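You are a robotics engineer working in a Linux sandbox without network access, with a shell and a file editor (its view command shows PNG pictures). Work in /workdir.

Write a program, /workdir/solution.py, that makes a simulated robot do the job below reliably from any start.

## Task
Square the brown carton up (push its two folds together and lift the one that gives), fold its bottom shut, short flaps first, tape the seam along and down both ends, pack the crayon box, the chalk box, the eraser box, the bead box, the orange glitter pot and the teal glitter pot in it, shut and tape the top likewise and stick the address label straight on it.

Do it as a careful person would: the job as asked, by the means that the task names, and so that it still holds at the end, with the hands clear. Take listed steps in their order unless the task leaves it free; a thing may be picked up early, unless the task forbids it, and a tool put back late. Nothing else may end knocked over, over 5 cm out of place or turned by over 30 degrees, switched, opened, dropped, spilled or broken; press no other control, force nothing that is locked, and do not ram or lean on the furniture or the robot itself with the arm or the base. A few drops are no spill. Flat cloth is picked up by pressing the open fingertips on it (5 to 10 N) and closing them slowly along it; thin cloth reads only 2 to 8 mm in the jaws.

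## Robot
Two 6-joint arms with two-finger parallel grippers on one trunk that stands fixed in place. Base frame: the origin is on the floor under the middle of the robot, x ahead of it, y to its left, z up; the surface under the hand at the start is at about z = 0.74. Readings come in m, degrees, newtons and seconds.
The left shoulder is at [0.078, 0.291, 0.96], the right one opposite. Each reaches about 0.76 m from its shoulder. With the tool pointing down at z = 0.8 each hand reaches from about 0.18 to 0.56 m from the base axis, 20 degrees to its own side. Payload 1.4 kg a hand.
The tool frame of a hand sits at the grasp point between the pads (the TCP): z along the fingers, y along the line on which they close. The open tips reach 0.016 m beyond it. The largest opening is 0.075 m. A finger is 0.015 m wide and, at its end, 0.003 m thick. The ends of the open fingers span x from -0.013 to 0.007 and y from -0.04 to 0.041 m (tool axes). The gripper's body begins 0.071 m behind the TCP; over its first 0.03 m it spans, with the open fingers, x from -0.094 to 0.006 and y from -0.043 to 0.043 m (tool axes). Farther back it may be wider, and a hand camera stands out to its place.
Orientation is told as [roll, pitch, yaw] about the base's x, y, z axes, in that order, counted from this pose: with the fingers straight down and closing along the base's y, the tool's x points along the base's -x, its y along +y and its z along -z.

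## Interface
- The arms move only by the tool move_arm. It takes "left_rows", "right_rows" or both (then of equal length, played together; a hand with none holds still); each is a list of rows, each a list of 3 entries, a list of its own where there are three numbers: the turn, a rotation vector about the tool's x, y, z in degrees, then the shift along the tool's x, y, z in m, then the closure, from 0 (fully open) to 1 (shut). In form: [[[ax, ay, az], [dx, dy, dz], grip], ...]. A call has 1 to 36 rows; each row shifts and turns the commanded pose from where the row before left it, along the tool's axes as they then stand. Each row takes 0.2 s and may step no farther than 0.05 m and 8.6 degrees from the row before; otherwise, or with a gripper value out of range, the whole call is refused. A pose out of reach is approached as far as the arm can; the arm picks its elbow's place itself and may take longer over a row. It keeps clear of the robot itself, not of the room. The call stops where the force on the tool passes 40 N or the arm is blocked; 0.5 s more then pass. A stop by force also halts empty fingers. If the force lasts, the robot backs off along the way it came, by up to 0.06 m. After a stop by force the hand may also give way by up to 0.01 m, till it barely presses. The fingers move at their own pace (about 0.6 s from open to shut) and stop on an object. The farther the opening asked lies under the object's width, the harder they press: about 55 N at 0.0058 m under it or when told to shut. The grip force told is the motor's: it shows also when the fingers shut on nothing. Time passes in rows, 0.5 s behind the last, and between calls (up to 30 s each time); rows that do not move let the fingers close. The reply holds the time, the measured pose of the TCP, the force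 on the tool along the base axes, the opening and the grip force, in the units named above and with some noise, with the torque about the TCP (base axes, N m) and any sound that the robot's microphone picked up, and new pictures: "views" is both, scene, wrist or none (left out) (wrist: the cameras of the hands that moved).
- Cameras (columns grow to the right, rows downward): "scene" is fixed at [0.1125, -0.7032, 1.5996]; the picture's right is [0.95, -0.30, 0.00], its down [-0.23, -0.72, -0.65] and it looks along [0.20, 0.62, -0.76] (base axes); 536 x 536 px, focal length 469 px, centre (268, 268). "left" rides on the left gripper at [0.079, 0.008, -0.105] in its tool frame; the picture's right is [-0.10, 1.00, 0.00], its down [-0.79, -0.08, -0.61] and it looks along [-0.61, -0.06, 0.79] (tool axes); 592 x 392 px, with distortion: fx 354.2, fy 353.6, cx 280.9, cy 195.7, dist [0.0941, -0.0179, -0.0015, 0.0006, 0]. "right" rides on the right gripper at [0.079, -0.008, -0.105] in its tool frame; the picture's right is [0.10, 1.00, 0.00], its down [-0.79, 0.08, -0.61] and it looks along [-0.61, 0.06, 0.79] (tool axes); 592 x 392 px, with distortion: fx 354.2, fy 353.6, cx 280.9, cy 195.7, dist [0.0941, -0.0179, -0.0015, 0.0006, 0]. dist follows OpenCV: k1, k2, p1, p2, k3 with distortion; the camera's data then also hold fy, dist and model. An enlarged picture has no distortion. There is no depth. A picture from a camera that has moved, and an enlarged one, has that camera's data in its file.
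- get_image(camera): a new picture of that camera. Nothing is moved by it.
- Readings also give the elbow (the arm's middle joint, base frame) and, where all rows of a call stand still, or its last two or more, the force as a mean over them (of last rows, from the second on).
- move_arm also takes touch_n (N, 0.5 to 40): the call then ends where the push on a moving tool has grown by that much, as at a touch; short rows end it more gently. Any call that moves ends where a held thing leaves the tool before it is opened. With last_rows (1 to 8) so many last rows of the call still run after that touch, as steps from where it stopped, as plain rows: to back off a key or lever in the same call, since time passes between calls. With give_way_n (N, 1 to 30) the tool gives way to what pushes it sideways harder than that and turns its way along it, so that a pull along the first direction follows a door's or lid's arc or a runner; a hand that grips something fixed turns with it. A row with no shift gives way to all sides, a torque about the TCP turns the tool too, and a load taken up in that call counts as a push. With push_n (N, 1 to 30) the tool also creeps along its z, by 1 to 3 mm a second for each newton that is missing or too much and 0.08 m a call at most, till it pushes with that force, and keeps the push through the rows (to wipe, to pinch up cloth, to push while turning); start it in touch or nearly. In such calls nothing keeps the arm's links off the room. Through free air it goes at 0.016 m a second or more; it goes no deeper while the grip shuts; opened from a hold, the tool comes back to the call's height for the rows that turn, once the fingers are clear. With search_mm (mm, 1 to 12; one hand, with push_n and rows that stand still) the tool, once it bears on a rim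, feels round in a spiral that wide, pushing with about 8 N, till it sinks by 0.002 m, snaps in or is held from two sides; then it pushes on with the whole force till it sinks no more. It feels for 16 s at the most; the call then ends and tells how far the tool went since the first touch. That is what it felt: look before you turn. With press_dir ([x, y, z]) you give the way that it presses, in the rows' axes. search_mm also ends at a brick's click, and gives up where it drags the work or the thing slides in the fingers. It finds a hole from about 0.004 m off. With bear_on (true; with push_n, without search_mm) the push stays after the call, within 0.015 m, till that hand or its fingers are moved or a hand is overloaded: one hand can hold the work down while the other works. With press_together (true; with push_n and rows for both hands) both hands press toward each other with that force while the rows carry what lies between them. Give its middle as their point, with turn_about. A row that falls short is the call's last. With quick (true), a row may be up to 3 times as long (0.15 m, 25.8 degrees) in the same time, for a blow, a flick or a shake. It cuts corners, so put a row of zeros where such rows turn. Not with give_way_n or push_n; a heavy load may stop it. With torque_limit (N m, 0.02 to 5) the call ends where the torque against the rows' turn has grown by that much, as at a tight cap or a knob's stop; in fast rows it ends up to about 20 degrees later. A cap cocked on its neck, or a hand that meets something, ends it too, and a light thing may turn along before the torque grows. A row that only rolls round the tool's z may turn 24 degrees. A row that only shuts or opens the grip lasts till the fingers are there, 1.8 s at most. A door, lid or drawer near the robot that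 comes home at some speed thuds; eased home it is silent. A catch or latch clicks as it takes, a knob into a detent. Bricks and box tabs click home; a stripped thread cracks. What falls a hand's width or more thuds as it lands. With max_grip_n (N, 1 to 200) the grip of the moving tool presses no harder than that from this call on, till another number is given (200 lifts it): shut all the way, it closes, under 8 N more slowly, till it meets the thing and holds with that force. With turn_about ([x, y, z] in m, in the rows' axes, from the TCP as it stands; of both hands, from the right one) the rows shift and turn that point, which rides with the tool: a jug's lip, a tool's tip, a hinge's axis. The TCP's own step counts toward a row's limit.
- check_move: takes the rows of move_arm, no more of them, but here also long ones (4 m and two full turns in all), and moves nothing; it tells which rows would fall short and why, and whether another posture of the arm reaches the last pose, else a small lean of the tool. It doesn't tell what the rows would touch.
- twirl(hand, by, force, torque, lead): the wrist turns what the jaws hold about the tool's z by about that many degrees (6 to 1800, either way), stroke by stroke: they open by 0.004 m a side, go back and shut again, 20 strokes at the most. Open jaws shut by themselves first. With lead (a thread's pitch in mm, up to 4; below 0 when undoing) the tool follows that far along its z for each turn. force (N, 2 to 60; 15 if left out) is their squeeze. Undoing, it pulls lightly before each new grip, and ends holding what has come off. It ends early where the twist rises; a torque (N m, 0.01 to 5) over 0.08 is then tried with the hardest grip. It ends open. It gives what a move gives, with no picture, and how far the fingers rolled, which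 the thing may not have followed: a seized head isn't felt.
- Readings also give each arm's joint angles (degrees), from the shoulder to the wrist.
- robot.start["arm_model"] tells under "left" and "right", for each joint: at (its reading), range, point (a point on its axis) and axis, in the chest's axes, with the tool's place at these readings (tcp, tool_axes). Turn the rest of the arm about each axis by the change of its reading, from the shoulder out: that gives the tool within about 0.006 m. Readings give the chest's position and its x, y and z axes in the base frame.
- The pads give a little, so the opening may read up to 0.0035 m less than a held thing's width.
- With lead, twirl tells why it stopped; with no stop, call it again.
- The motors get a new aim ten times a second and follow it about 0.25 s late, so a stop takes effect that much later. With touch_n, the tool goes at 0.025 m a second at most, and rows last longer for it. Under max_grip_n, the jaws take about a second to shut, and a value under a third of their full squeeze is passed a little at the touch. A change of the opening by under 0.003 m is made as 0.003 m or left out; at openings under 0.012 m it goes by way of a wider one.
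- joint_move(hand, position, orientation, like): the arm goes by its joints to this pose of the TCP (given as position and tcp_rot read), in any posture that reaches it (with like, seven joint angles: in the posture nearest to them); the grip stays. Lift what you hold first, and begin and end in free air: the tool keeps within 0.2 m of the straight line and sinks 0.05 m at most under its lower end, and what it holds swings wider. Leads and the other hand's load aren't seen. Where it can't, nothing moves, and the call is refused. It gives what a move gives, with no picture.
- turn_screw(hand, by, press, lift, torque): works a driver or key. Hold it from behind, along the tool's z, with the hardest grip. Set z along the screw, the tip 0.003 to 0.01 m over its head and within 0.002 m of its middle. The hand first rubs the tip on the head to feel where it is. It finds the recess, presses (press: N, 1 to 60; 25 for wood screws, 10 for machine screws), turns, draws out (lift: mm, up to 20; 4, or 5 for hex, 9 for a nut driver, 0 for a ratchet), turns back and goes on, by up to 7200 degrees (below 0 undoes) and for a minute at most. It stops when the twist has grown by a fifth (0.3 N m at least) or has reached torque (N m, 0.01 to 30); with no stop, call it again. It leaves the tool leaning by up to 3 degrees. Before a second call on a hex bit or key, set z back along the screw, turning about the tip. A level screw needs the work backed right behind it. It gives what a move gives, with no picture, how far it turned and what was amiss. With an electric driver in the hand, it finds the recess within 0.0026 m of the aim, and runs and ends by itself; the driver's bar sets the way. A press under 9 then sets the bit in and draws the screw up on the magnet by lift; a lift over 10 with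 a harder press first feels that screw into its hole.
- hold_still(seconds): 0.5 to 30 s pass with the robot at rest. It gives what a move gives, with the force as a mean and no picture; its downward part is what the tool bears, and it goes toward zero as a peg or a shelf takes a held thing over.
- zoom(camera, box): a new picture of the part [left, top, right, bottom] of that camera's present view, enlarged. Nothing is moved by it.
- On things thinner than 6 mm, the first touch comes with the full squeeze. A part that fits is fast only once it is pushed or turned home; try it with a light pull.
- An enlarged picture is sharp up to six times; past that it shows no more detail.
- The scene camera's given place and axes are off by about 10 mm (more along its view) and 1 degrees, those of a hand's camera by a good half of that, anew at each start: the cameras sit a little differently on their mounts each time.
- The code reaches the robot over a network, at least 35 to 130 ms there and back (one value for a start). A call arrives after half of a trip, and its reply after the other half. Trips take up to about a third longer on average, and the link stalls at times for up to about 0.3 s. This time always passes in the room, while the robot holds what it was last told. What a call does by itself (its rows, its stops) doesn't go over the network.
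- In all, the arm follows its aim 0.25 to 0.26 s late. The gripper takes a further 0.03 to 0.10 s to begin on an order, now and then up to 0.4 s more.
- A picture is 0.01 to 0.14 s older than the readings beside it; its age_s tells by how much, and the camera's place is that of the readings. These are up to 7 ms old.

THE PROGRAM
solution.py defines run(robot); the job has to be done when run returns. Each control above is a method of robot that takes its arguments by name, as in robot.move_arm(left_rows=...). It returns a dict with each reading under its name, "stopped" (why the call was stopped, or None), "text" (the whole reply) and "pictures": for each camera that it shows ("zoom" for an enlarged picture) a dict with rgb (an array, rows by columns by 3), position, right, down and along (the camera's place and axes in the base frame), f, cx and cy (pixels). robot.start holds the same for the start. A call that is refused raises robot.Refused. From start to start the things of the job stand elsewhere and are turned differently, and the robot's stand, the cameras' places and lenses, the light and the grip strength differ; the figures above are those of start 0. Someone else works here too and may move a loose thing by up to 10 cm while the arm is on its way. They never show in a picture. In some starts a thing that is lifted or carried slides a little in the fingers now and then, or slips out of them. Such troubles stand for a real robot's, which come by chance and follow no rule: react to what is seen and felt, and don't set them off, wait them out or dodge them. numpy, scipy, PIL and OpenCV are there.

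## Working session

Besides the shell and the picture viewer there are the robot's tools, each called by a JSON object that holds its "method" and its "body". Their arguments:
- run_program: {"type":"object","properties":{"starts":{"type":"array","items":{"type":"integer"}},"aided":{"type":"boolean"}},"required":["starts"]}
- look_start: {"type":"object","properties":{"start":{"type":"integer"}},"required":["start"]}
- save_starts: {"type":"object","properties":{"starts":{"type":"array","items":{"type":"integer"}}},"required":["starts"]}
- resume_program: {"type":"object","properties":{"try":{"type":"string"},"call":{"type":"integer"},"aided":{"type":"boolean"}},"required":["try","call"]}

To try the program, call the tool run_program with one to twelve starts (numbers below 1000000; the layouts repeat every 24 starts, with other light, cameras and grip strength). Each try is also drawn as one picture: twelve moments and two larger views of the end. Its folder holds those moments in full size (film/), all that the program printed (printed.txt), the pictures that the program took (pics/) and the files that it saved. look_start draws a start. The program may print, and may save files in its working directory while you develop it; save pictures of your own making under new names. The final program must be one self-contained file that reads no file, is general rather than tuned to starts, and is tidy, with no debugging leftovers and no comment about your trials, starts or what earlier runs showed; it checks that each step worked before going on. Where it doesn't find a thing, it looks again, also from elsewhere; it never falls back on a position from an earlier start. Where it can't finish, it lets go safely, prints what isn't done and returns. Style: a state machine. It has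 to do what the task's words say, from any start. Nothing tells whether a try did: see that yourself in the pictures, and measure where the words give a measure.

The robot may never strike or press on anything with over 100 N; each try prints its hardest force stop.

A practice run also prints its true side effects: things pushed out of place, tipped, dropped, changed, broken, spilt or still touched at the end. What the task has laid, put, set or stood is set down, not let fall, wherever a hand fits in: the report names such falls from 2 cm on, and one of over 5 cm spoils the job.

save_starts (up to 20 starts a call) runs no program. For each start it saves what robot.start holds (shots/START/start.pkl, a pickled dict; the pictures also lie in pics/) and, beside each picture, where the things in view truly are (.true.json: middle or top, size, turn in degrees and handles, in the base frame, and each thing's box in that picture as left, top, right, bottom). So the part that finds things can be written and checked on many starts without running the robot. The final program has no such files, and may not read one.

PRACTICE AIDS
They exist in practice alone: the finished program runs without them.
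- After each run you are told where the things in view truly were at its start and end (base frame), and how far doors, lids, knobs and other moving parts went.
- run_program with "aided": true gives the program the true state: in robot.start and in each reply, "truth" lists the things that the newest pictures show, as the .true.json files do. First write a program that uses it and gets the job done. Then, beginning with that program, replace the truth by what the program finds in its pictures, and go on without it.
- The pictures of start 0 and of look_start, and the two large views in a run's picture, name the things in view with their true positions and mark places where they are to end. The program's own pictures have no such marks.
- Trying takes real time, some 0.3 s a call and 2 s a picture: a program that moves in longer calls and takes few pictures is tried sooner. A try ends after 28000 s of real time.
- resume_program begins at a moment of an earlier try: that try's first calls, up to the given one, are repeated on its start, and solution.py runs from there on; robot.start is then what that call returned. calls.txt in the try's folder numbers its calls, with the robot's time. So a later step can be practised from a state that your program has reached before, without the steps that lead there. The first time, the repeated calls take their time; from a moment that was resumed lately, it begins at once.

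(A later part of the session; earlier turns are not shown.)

View /workdir/tmp/m.png

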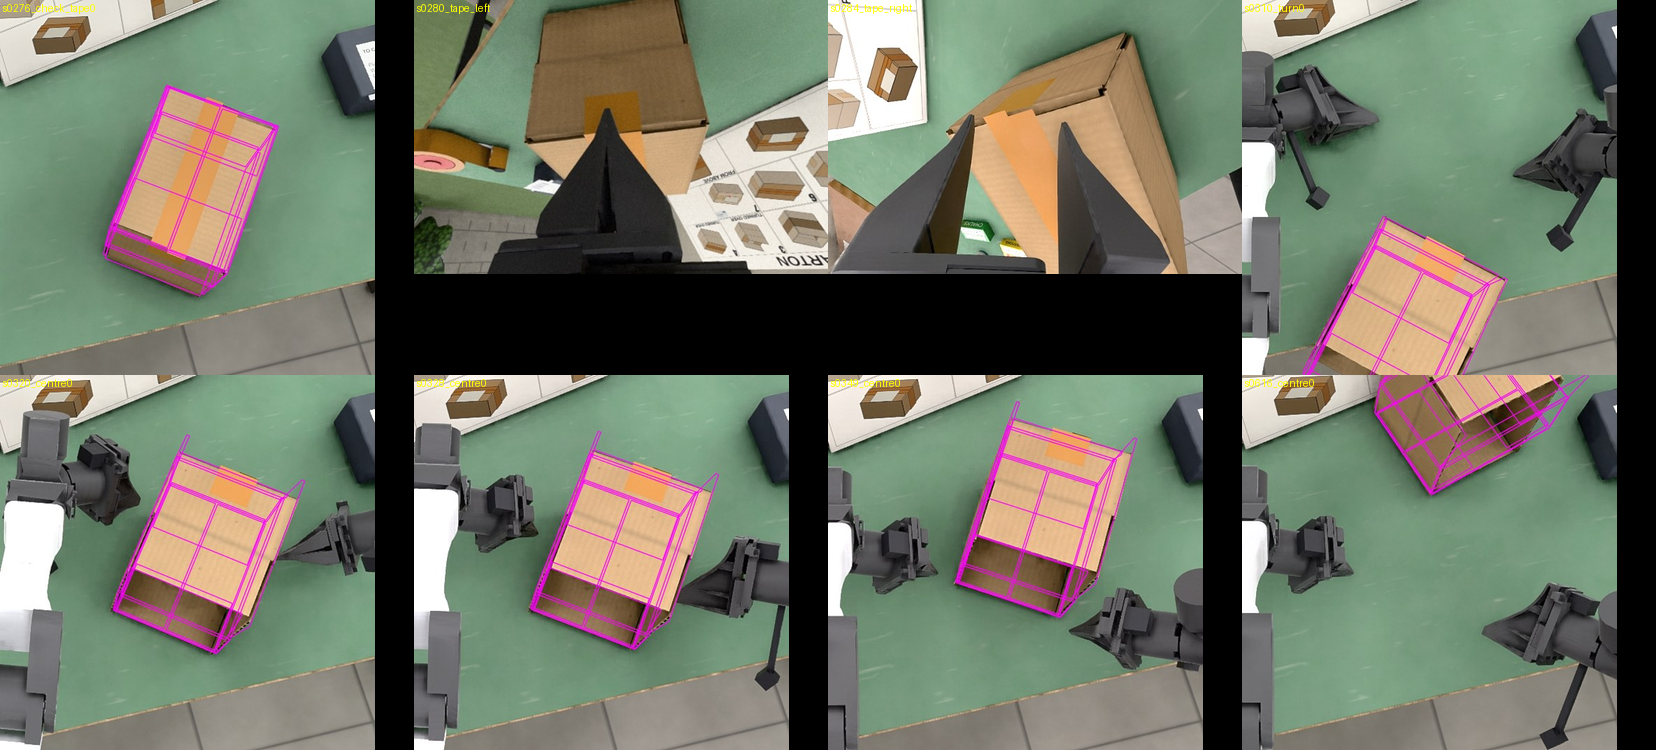

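```bash
cd /workdir
ls runs/076_start14 | head -50; grep -v "^ *#[0-9]* (" runs/076_start14/log.txt | tail -42 | cut -c1-230; grep -ln "axle\|def turn" dev/*.py
```

```text
calls.txt
ck_0307_taped.pkl
ck_0346_upright.pkl
film
film.png
log.txt
pics
printed.txt
s0264_begun.jpg
s0271_hold.jpg
s0284_lean40.jpg
s0286_lean30.jpg
s0288_lean20.jpg
s0290_cut.jpg
s0301_taped.jpg
s0303_endleft.jpg
s0306_endright.jpg
s0315_0.jpg
s0317_15.jpg
s0319_32.jpg
s0321_54.jpg
s0323_54.jpg
s0325_64.jpg
s0327_76.jpg
s0329_88.jpg
s0331_98.jpg
s0333_108.jpg
s0335_120.jpg
s0337_140.jpg
s0339_160.jpg
s0341_180.jpg
s0343_free.jpg
s0346_upright.jpg
solution.py
#318 t559 32 l (446,85,952) e(1,-1,-10) r(1,0,0) f(-5,-1,4) w0 F5 L(-10,-9,10) | r (344,-39,966) e(4,5,3) r(2,-2,0) f(1,1,2) w0 F7 L(-10,-11,10)
   #319 32  Kb:90 Fb:90 Lb:90 Kt:1 Lt:-1 Kw:90 Lw:90 in (458,-35,934) -45.0 F (389,-78,904) tilt 93
    tube (441,-22,900) yaw -45 axis (-41,32,-86) th 90 n8 res 1.1
#320 t561 54 l (436,92,982) e(2,-2,-13) r(1,1,0) f(-5,0,5) w0 F6 L(-10,-9,10) | r (332,-30,997) e(2,6,2) r(1,-1,1) f(1,0,4) w0 F5 L(-10,-11,10)
   #321 54  Kb:90 Fb:90 Lb:90 Kt:1 Lt:-1 Kw:90 Lw:90 in (383,13,897) -169.0 F (302,-10,914) tilt 100
    tube (357,43,901) yaw -170 axis (-67,73,11) th 90 n8 res 1.1
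#322 t562 54 l (435,92,983) e(1,-3,-12) r(1,1,-1) f(-5,-1,4) w0 F6 L(-10,-9,10) | r (331,-31,996) e(1,4,1) r(1,-1,0) f(1,0,3) w0 F7 L(-10,-11,10)
   #323 54  Kb:90 Fb:90 Lb:90 Kt:1 Lt:-1 Kw:90 Lw:90 in (400,0,903) -91.0 F (318,-25,908) tilt 98
    tube (373,28,898) yaw -91 axis (-70,70,-13) th 90 n8 res 1.2
#324 t563 64 l (440,85,969) e(-7,1,-2) r(0,1,-1) f(-1,-7,-2) w0 F6 L(10,9,-10) | r (342,-44,969) e(0,2,-2) r(0,0,0) f(3,3,2) w0 F5 L(10,9,-10)
   #325 64  Kb:90 Fb:90 Lb:90 Kt:1 Lt:-1 Kw:90 Lw:90 in (425,-10,888) -51.0 F (344,-39,880) tilt 92
    tube (397,17,877) yaw -52 axis (-70,66,-26) th 90 n8 res 0.5
#326 t564 76 l (472,54,955) e(-11,-1,-2) r(0,2,-1) f(-1,-6,-1) w0 F7 L(10,-9,-10) | r (375,-75,951) e(-3,0,-6) r(0,1,0) f(2,2,4) w0 F10 L(10,-9,-10)
   #327 76  Kb:90 Fb:90 Lb:90 Kt:1 Lt:-1 Kw:90 Lw:90 in (449,-32,864) -56.0 F (368,-62,862) tilt 92
    tube (420,-4,860) yaw -56 axis (-73,67,-10) th 90 n8 res 1.1
#328 t566 88 l (509,26,943) e(-6,-3,9) r(-1,0,-1) f(-1,-6,-3) w0 F6 L(10,-9,-10) | r (408,-98,936) e(-3,3,3) r(1,0,0) f(4,4,1) w0 F10 L(10,-9,-10)
   #329 88  Kb:90 Fb:90 Lb:90 Kt:1 Lt:-1 Kw:90 Lw:90 in (473,-46,848) 140.0 F (391,-74,851) tilt 90
    tube (444,-18,851) yaw 139 axis (-72,69,6) th 90 n8 res 0.7
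#330 t567 98 l (535,8,942) e(-7,0,12) r(-1,-1,-2) f(0,-8,-3) w0 F7 L(10,9,-10) | r (439,-119,935) e(1,4,5) r(1,-1,0) f(1,2,1) w0 F10 L(10,-9,10)
   #331 98  Kb:90 Fb:90 Lb:90 Kt:1 Lt:-1 Kw:90 Lw:90 in (491,-57,846) 139.0 F (411,-88,855) tilt 90
    tube (462,-30,855) yaw 139 axis (-73,65,21) th 90 n8 res 1.0
#332 t569 108 l (565,-15,937) e(-3,-1,10) r(-1,-1,-2) f(0,-8,-2) w0 F7 L(10,9,-10) | r (469,-142,928) e(5,1,0) r(0,-1,0) f(0,2,3) w0 F10 L(10,-9,10)
   #333 108  Kb:90 Fb:90 Lb:90 Kt:1 Lt:-1 Kw:90 Lw:90 in (508,-69,840) 138.0 F (429,-101,856) tilt 90
    tube (481,-44,856) yaw 138 axis (-68,62,39) th 90 n8 res 0.8
#334 t570 120 l (587,-36,927) e(-7,-2,10) r(-1,1,-2) f(2,-9,-2) w0 F7 L(10,-1,-10) | r (490,-163,915) e(1,0,-1) r(0,0,0) f(1,3,2) w0 F10 L(10,-9,10)
   #335 120  Kb:90 Fb:90 Lb:90 Kt:2 Lt:-1 Kw:90 Lw:90 in (518,-80,832) 139.0 F (442,-116,854) tilt 90
    tube (493,-58,854) yaw 139 axis (-63,55,55) th 90 n8 res 0.8
#336 t572 140 l (591,-37,899) e(-2,-4,18) r(-2,-1,-2) f(0,-8,-5) w0 F8 L(10,-9,10) | r (493,-163,888) e(5,1,7) r(0,-1,0) f(4,4,0) w0 F5 L(10,9,-10)
   #337 140  Kb:90 Fb:90 Lb:90 Kt:2 Lt:-1 Kw:90 Lw:90 in (505,-69,815) 141.0 F (436,-111,845) tilt 90
    tube (484,-51,845) yaw 141 axis (-52,43,74) th 90 n8 res 0.7
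#338 t573 160 l (588,-38,838) e(-5,-5,10) r(-2,0,-2) f(0,-7,-5) w0 F9 L(10,-9,10) | r (490,-163,830) e(1,0,2) r(0,0,0) f(4,5,0) w0 F6 L(10,9,-10)
   #339 160  Kb:90 Fb:90 Lb:90 Kt:2 Lt:-1 Kw:90 Lw:90 in (483,-56,782) 142.0 F (425,-108,819) tilt 90
    tube (473,-47,820) yaw 142 axis (-27,21,94) th 90 n8 res 1.0
#340 t575 180 l (590,-38,775) e(-3,-5,9) r(-2,0,-2) f(0,-8,-5) w0 F10 L(10,-9,10) | r (492,-162,769) e(4,1,2) r(0,0,0) f(4,5,0) w0 F5 L(10,9,-10)
   #341 180  Kb:90 Fb:90 Lb:90 Kt:2 Ft:1 Kw:90 Lw:90 in (473,-48,748) 143.0 F (427,-109,787) tilt 90
    tube (473,-48,788) yaw 143 axis (0,0,100) th 90 n8 res 1.1
#342 t577 free l (614,-16,775) e(5,-2,9) r(0,-1,0) f(-2,2,1) w0 F9 L(10,-9,10) | r (472,-182,759) e(-1,0,-7) r(0,1,0) f(-1,-2,4) w0 F5 L(-10,9,-10)
   #343 free  Kb:90 Fb:90 Lb:90 Kt:1 Ft:1 Kw:90 Lw:90 in (474,-48,748) 143.0 F (427,-109,787) tilt 90
    tube (474,-48,788) yaw 143 axis (0,0,100) th 90 n8 res 1.2
   #346 upright  in (474,-48,748) 143.0 F (427,-109,787) tilt 90
== upright #346 t588 wall 228
end #346 t588 wall 228
dev/clamplib.py
dev/e24.py
dev/e25.py
```

```bash
cd /workdir/dev; cat > t43.py <<'EOF'
from data import *
ims=[]
for f in ('d0276_check_tape0','d0280_tape_left','d0284_tape_right'):
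    c,d=load('../runs/104_start14/%s.pkl'%f); ims.append(c.rgb)
a=cv2.resize(ims[0][120:440,120:420],None,fx=2,fy=2,interpolation=cv2.INTER_CUBIC)
b=cv2.resize(ims[1][90:290,150:430],None,fx=2.5,fy=2.5,interpolation=cv2.INTER_CUBIC)
c=cv2.resize(ims[2][60:260,160:440],None,fx=2.5,fy=2.5,interpolation=cv2.INTER_CUBIC)
save('m.png',[a,b,c],3,.8)
EOF
python3 t43.py
```

```text
(no output)
```

View /workdir/tmp/m.png

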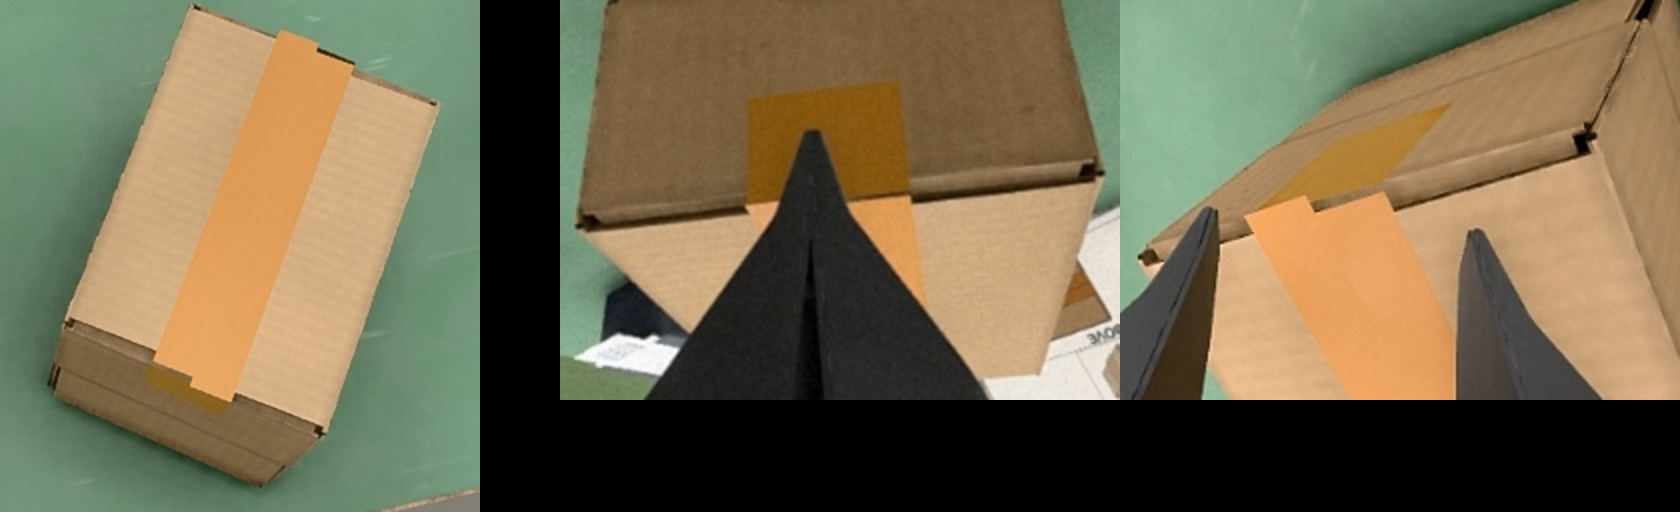

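```bash
cd /workdir; grep -n "def turn_over" -A42 runs/076_start14/solution.py | cut -c1-220; grep -n "AXLE\b.*=" runs/076_start14/solution.py; grep " 0 l \| 15 l \|attitude" runs/076_start14/log.txt | cut -c1-220; grep -l " 54 l " runs/*/log.txt
```

```text
1424:def turn_over(body, carton):
1425-    """Two fingertips on the long walls make an axle. Lifted by it the carton swings onto its end, and led
1426-    on with a little weight it rolls over the edge onto its bottom."""
1427-    ground = level(*carton.pose.p[:2], TABLE, carton.pose.yaw)
1428-    inward = ground.R[:, 1]
1429-    angles = np.array([0, 15, 32, 54, 54, 64, 76, 88, 98, 108, 120, 140, 160, 180])
1430-    lifts = np.array([0, 0, 0, .015, .015] + [-.005] * 8 + [-.002])
1431-    heights = np.array([axle_height(carton, angle) for angle in angles])
1432-    rolled = np.cumsum(np.r_[0, heights[1:] * np.radians(np.diff(np.clip(angles, 60, 118)))])
1433-    along = AXLE[0] + rolled + (-2 * AXLE[0] - rolled[-1]) * np.minimum(angles / 54, 1)
1434-    axles = ground @ np.c_[along, 0 * along, heights + lifts]
1435-    sweep = block(ground, (-.3, -SHORT / 2 - SKIN, 0), (.2, SHORT / 2 + SKIN, .3))
1436-    ways = {}
1437-    for hand in HANDS:
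1438-        points = axles + SIDE[hand] * (SHORT / 2 + SKIN + .005) * inward
1439-        keys = [0, 3, 7, 10, 13]
1440-        turning = Slerp(keys, Rotation.from_matrix(
1441-            body.attitudes(hand, points[keys], [TABLE_TOP] + body.surroundings, [sweep])))
1442-        ways[hand] = [tip_at(point, turning(k).as_matrix()) for k, point in enumerate(points)]
1443-        body.approach(hand, ways[hand][0].shifted(.02 * SIDE[hand] * inward), 1, 0)
1444-    left, right = ways["left"], ways["right"]
1445-    body.move(left[0], right[0], speed=.04)
1446-    body.move([-6 * inward] * 2, [6 * inward] * 2); dbg(0)
1447-    for k in range(1, len(angles)):
1448-        body.move(left[k], right[k], speed=.08); dbg(angles[k])
1449-    body.move([FREE, left[-1].shifted(.025 * inward)], [FREE, right[-1].shifted(-.025 * inward)], speed=.06)
1450-
1451-# ---------------------------------------------------------------- the job
1452-
1453-class Job:
1454-    """The state machine. Each state does one step, checks it and names the next state."""
1455-
1456-    def __init__(self, robot):
1457-        self.body = Body(robot)
1458-        self.flat = None
1459-
1460-    def find_carton(self):
1461-        body = self.body
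1462-        body.move(left=0.0, right=0.0)
1463-        body.park("left", "right")
1464-        for name in ("scene", "left", "right"):
1465-            if name != "scene":
1466-                R = rot(Z, -25 * SIDE[name]) @ rot(Y, 10) @ DOWN
1415:AXLE = vec(-.085, 0, .02)
  attitude left (16,17,11,17,17,17,12) (-15,-85,-50)
  attitudes left (21,21,21,7,-1) ['(15,-85,-50)', '(15,-85,-50)', '(15,-85,-50)', '(48,-82,-31)', '(43,-75,-50)']
  attitudes right (21,21,21,21,21) ['(45,38,-81)', '(45,38,-81)', '(45,38,-81)', '(45,38,-81)', '(45,38,-81)']
#314 t557 0 l (457,70,873) e(-4,-3,-8) r(0,1,0) f(-3,-4,0) w0 F11 L(-10,11,-12) | r (358,-57,881) e(2,0,0) r(0,0,0) f(5,6,-3) w0 F10 L(10,-11,1)
#316 t558 15 l (456,77,921) e(2,-2,-6) r(0,0,0) f(-5,-1,3) w0 F6 L(-10,-9,10) | r (354,-46,931) e(5,5,4) r(1,-2,0) f(1,2,1) w0 F7 L(-10,-11,10)
runs/076_start14/log.txt
runs/104_start14/log.txt
```

```bash
cd /workdir; python3 - <<'EOF'
p='dev/devlib.py'; s=open(p).read()
s=s.replace('''    while job.state and job.state not in until and len(TROUBLES) - n0 <= troubles:
        checkpoint(); job.step()''','''    seq = Counter()
    while job.state and job.state not in until and len(TROUBLES) - n0 <= troubles:
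        key = (job.state, len(job.todo)); seq[key] += 1
        if seq[key] > dict(make_room=9, place_flat=5).get(job.state, 4): print('loop', key); break
        checkpoint(); job.step()''')
open(p,'w').write(s)
EOF
cat > dev/y7.py <<'EOF'
def dbg(t):
    arms(t); b = SPY.job.body
    log('   gap %.0f' % (1000 * norm(b.left.tip - b.right.tip)))
    if t in (0, 15, 32, 54):
        snap(t, size=.2)
        for h in HANDS: keep(b.picture(h), '%s_%s' % (t, h))
    if t == 64: raise RuntimeError
def experiment(job, body):
    turn_over(body, job.carton)
EOF
dev/b.sh dev/y7.py runs/104_start14/ck_0285_turn.pkl
```

```text
resume: runs/104_start14/ck_0285_turn.pkl
```

{"method": "resume_program", "body": {"try": "104_start14", "call": 285}}

```text
start 14: the program ran to its end; ended at 576 s after 30 calls; force stops 0; side effects: mailing front top is still touched; picture: runs/105_start14/film.png
truly, at the start (base frame, m): brown carton middle [0.458, 0.111, 0.742], turned -97.0 degrees; crayon box middle [0.397, 0.357, 0.75], turned -139.0 degrees; brown carton inside top [0.419, 0.116, 0.818], turned -97.0 degrees; chalk box middle [0.515, 0.395, 0.752], turned -133.0 degrees; eraser box middle [0.652, 0.281, 0.754], turned -88.0 degrees; bead box middle [0.668, 0.488, 0.755], turned 157.0 degrees; orange glitter pot middle [0.612, 0.379, 0.761], turned -89.0 degrees; teal glitter pot middle [0.458, 0.507, 0.761], turned 27.0 degrees; address label middle [0.58, -0.406, 0.815], turned -89.0 degrees; brown carton back bottom flap middle [0.357, -0.027, 0.751], turned to 0.0 degrees (shut 90.0, open 0.0); brown carton back wall middle [0.44, -0.037, 0.751], turned to 178.0 degrees (shut 90.0, open 0.0); brown carton front bottom flap middle [0.375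, 0.122, 0.742], turned to 0.0 degrees (shut 90.0, open 0.0); brown carton left bottom flap middle [0.383, 0.151, 0.748], turned to 0.0 degrees (shut 90.0, open 0.0); brown carton left wall middle [0.462, 0.141, 0.748], turned to 2.0 degrees (shut 90.0, open 0.0); brown carton back top flap middle [0.523, -0.048, 0.751], turned to 0.0 degrees (shut 90.0, open 0.0); brown carton front top flap middle [0.542, 0.101, 0.742], turned to 0.0 degrees (shut 90.0, open 0.0)
truly, at the end (base frame, m): brown carton middle [0.217, -0.022, 0.827], turned 2.0 degrees; crayon box middle [0.397, 0.357, 0.75], turned -139.0 degrees; chalk box middle [0.515, 0.395, 0.752], turned -133.0 degrees; eraser box middle [0.652, 0.281, 0.754], turned -88.0 degrees; bead box middle [0.668, 0.488, 0.755], turned 157.0 degrees; orange glitter pot middle [0.612, 0.379, 0.761], turned -89.0 degrees; teal glitter pot middle [0.458, 0.507, 0.761], turned 27.0 degrees; address label middle [0.58, -0.406, 0.815], turned -89.0 degrees; brown carton left bottom flap middle [0.275, -0.035, 0.918], turned to 89.9 degrees (shut 90.0, open 0.0); brown carton left wall middle [0.249, 0.004, 0.95], turned to 87.8 degrees (shut 90.0, open 0.0); brown carton back wall middle [0.354, 0.033, 0.872], turned to 92.2 degrees (shut 90.0, open 0.0); brown carton back top flap middle [0.325, 0.111, 0.862], turned to -0.2 degrees (shut 90.0, open 0.0); brown carton back bottom flap middle [0.336, -0.023, 0.864], turned to 90.2 degrees (shut 90.0, open 0.0); brown carton front bottom flap middle [0.266, -0.051, 0.845], turned to 90.2 degrees (shut 90.0, open 0.0); brown carton left top flap middle [0.221, 0.078, 0.941], turned to 0.1 degrees (shut 90.0, open 0.0); brown carton right wall middle [0.322, 0.007, 0.749],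 turned to 87.8 degrees (shut 90.0, open 0.0)
truly, parts that move: brown carton back bottom flap turns from 90 (shut) to 0 (open) degrees: 0 at the start, -6.7 to 90.3 on the way, 90.2 at the end; brown carton back wall turns from 90 (shut) to 0 (open) degrees: 178 at the start, 92 to 178 on the way, 92.2 at the end; brown carton front bottom flap turns from 90 (shut) to 0 (open) degrees: 0 at the start, -1.8 to 90.3 on the way, 90.2 at the end; brown carton left bottom flap turns from 90 (shut) to 0 (open) degrees: 0 at the start, -0.2 to 110.8 on the way, 89.9 at the end; brown carton left wall turns from 90 (shut) to 0 (open) degrees: 2 at the start, 2 to 88 on the way, 87.8 at the end; brown carton back top flap turns from 90 (shut) to 0 (open) degrees: 0 at the start, -0.4 to 1.5 on the way, -0.2 at the end; brown carton front top flap turns from 90 (shut) to 0 (open) degrees: 0 at the start, 0 to 1.5 on the way, 1.3 at the end; brown carton right bottom flap turns from 90 (shut) to 0 (open) degrees: 62.1 at the start, 62.1 to 116.7 on the way, 89.9 at the end
failed: ile "solution.py", line 2993, in dbg
    if t == 64: raise RuntimeError
                ^^^^^^^^^^^^^^^^^^
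RuntimeError

state turn todo 9
```

```bash
cd /workdir; dev/l.sh 6 0.5 | cut -c1-240 | head -22
```

```text
/workdir/runs/105_start14
  attitudes (17,21,15,19,14) (-15,-85,-50) (17,-94,-31)
  attitudes (21,21,21,21,21) (45,38,-81) (45,38,-81)
#295 t568 0 l (435,71,878) e(-3,0,-4) r(0,1,0) f(-3,-6,0) w0 F12 L(-14,9,-9) | r (343,-67,880) e(1,0,-1) r(0,0,0) f(7,9,-5) w0 F9 L(14,-16,-13)
   gap 165
   #296 0 
#299 t569 15 l (430,77,926) e(-1,2,-1) r(0,0,-1) f(-1,-6,-1) w0 F10 L(-14,9,-10) | r (340,-62,928) e(5,-1,1) r(0,-1,0) f(2,5,-1) w0 F7 L(-10,-16,10)
   gap 166
   #300 15 
#303 t571 32 l (420,83,964) e(-1,1,1) r(0,0,-1) f(-1,-6,-1) w0 F9 L(-14,9,-10) | r (329,-56,964) e(3,-1,2) r(0,-1,0) f(2,5,0) w0 F7 L(-10,-16,10)
   gap 167
   #304 32 
#307 t573 54 l (402,82,995) e(-8,-8,1) r(-1,1,-2) f(-1,-1,1) w0 F6 L(-14,9,-10) | r (323,-38,1008) e(8,10,13) r(2,-3,0) f(0,1,2) w0 F3 L(-10,-16,10)
   gap 144
   #308 54 
#311 t574 54 l (392,79,997) e(-19,-11,2) r(-1,4,-3) f(1,0,3) w0 F6 L(-14,9,-10) | r (327,-34,1015) e(13,13,20) r(4,-4,0) f(0,1,1) w0 F3 L(-10,-16,10)
   gap 131
   #312 54 
#315 t576 64 l (401,70,971) e(-23,-10,0) r(-2,5,-3) f(2,-3,2) w0 F2 L(10,9,-10) | r (341,-39,992) e(13,18,21) r(5,-4,0) f(1,0,1) w0 F3 L(10,9,-10)
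   gap 126
Traceback (most recent call last):
  File "solution.py", line 2983, in run
```

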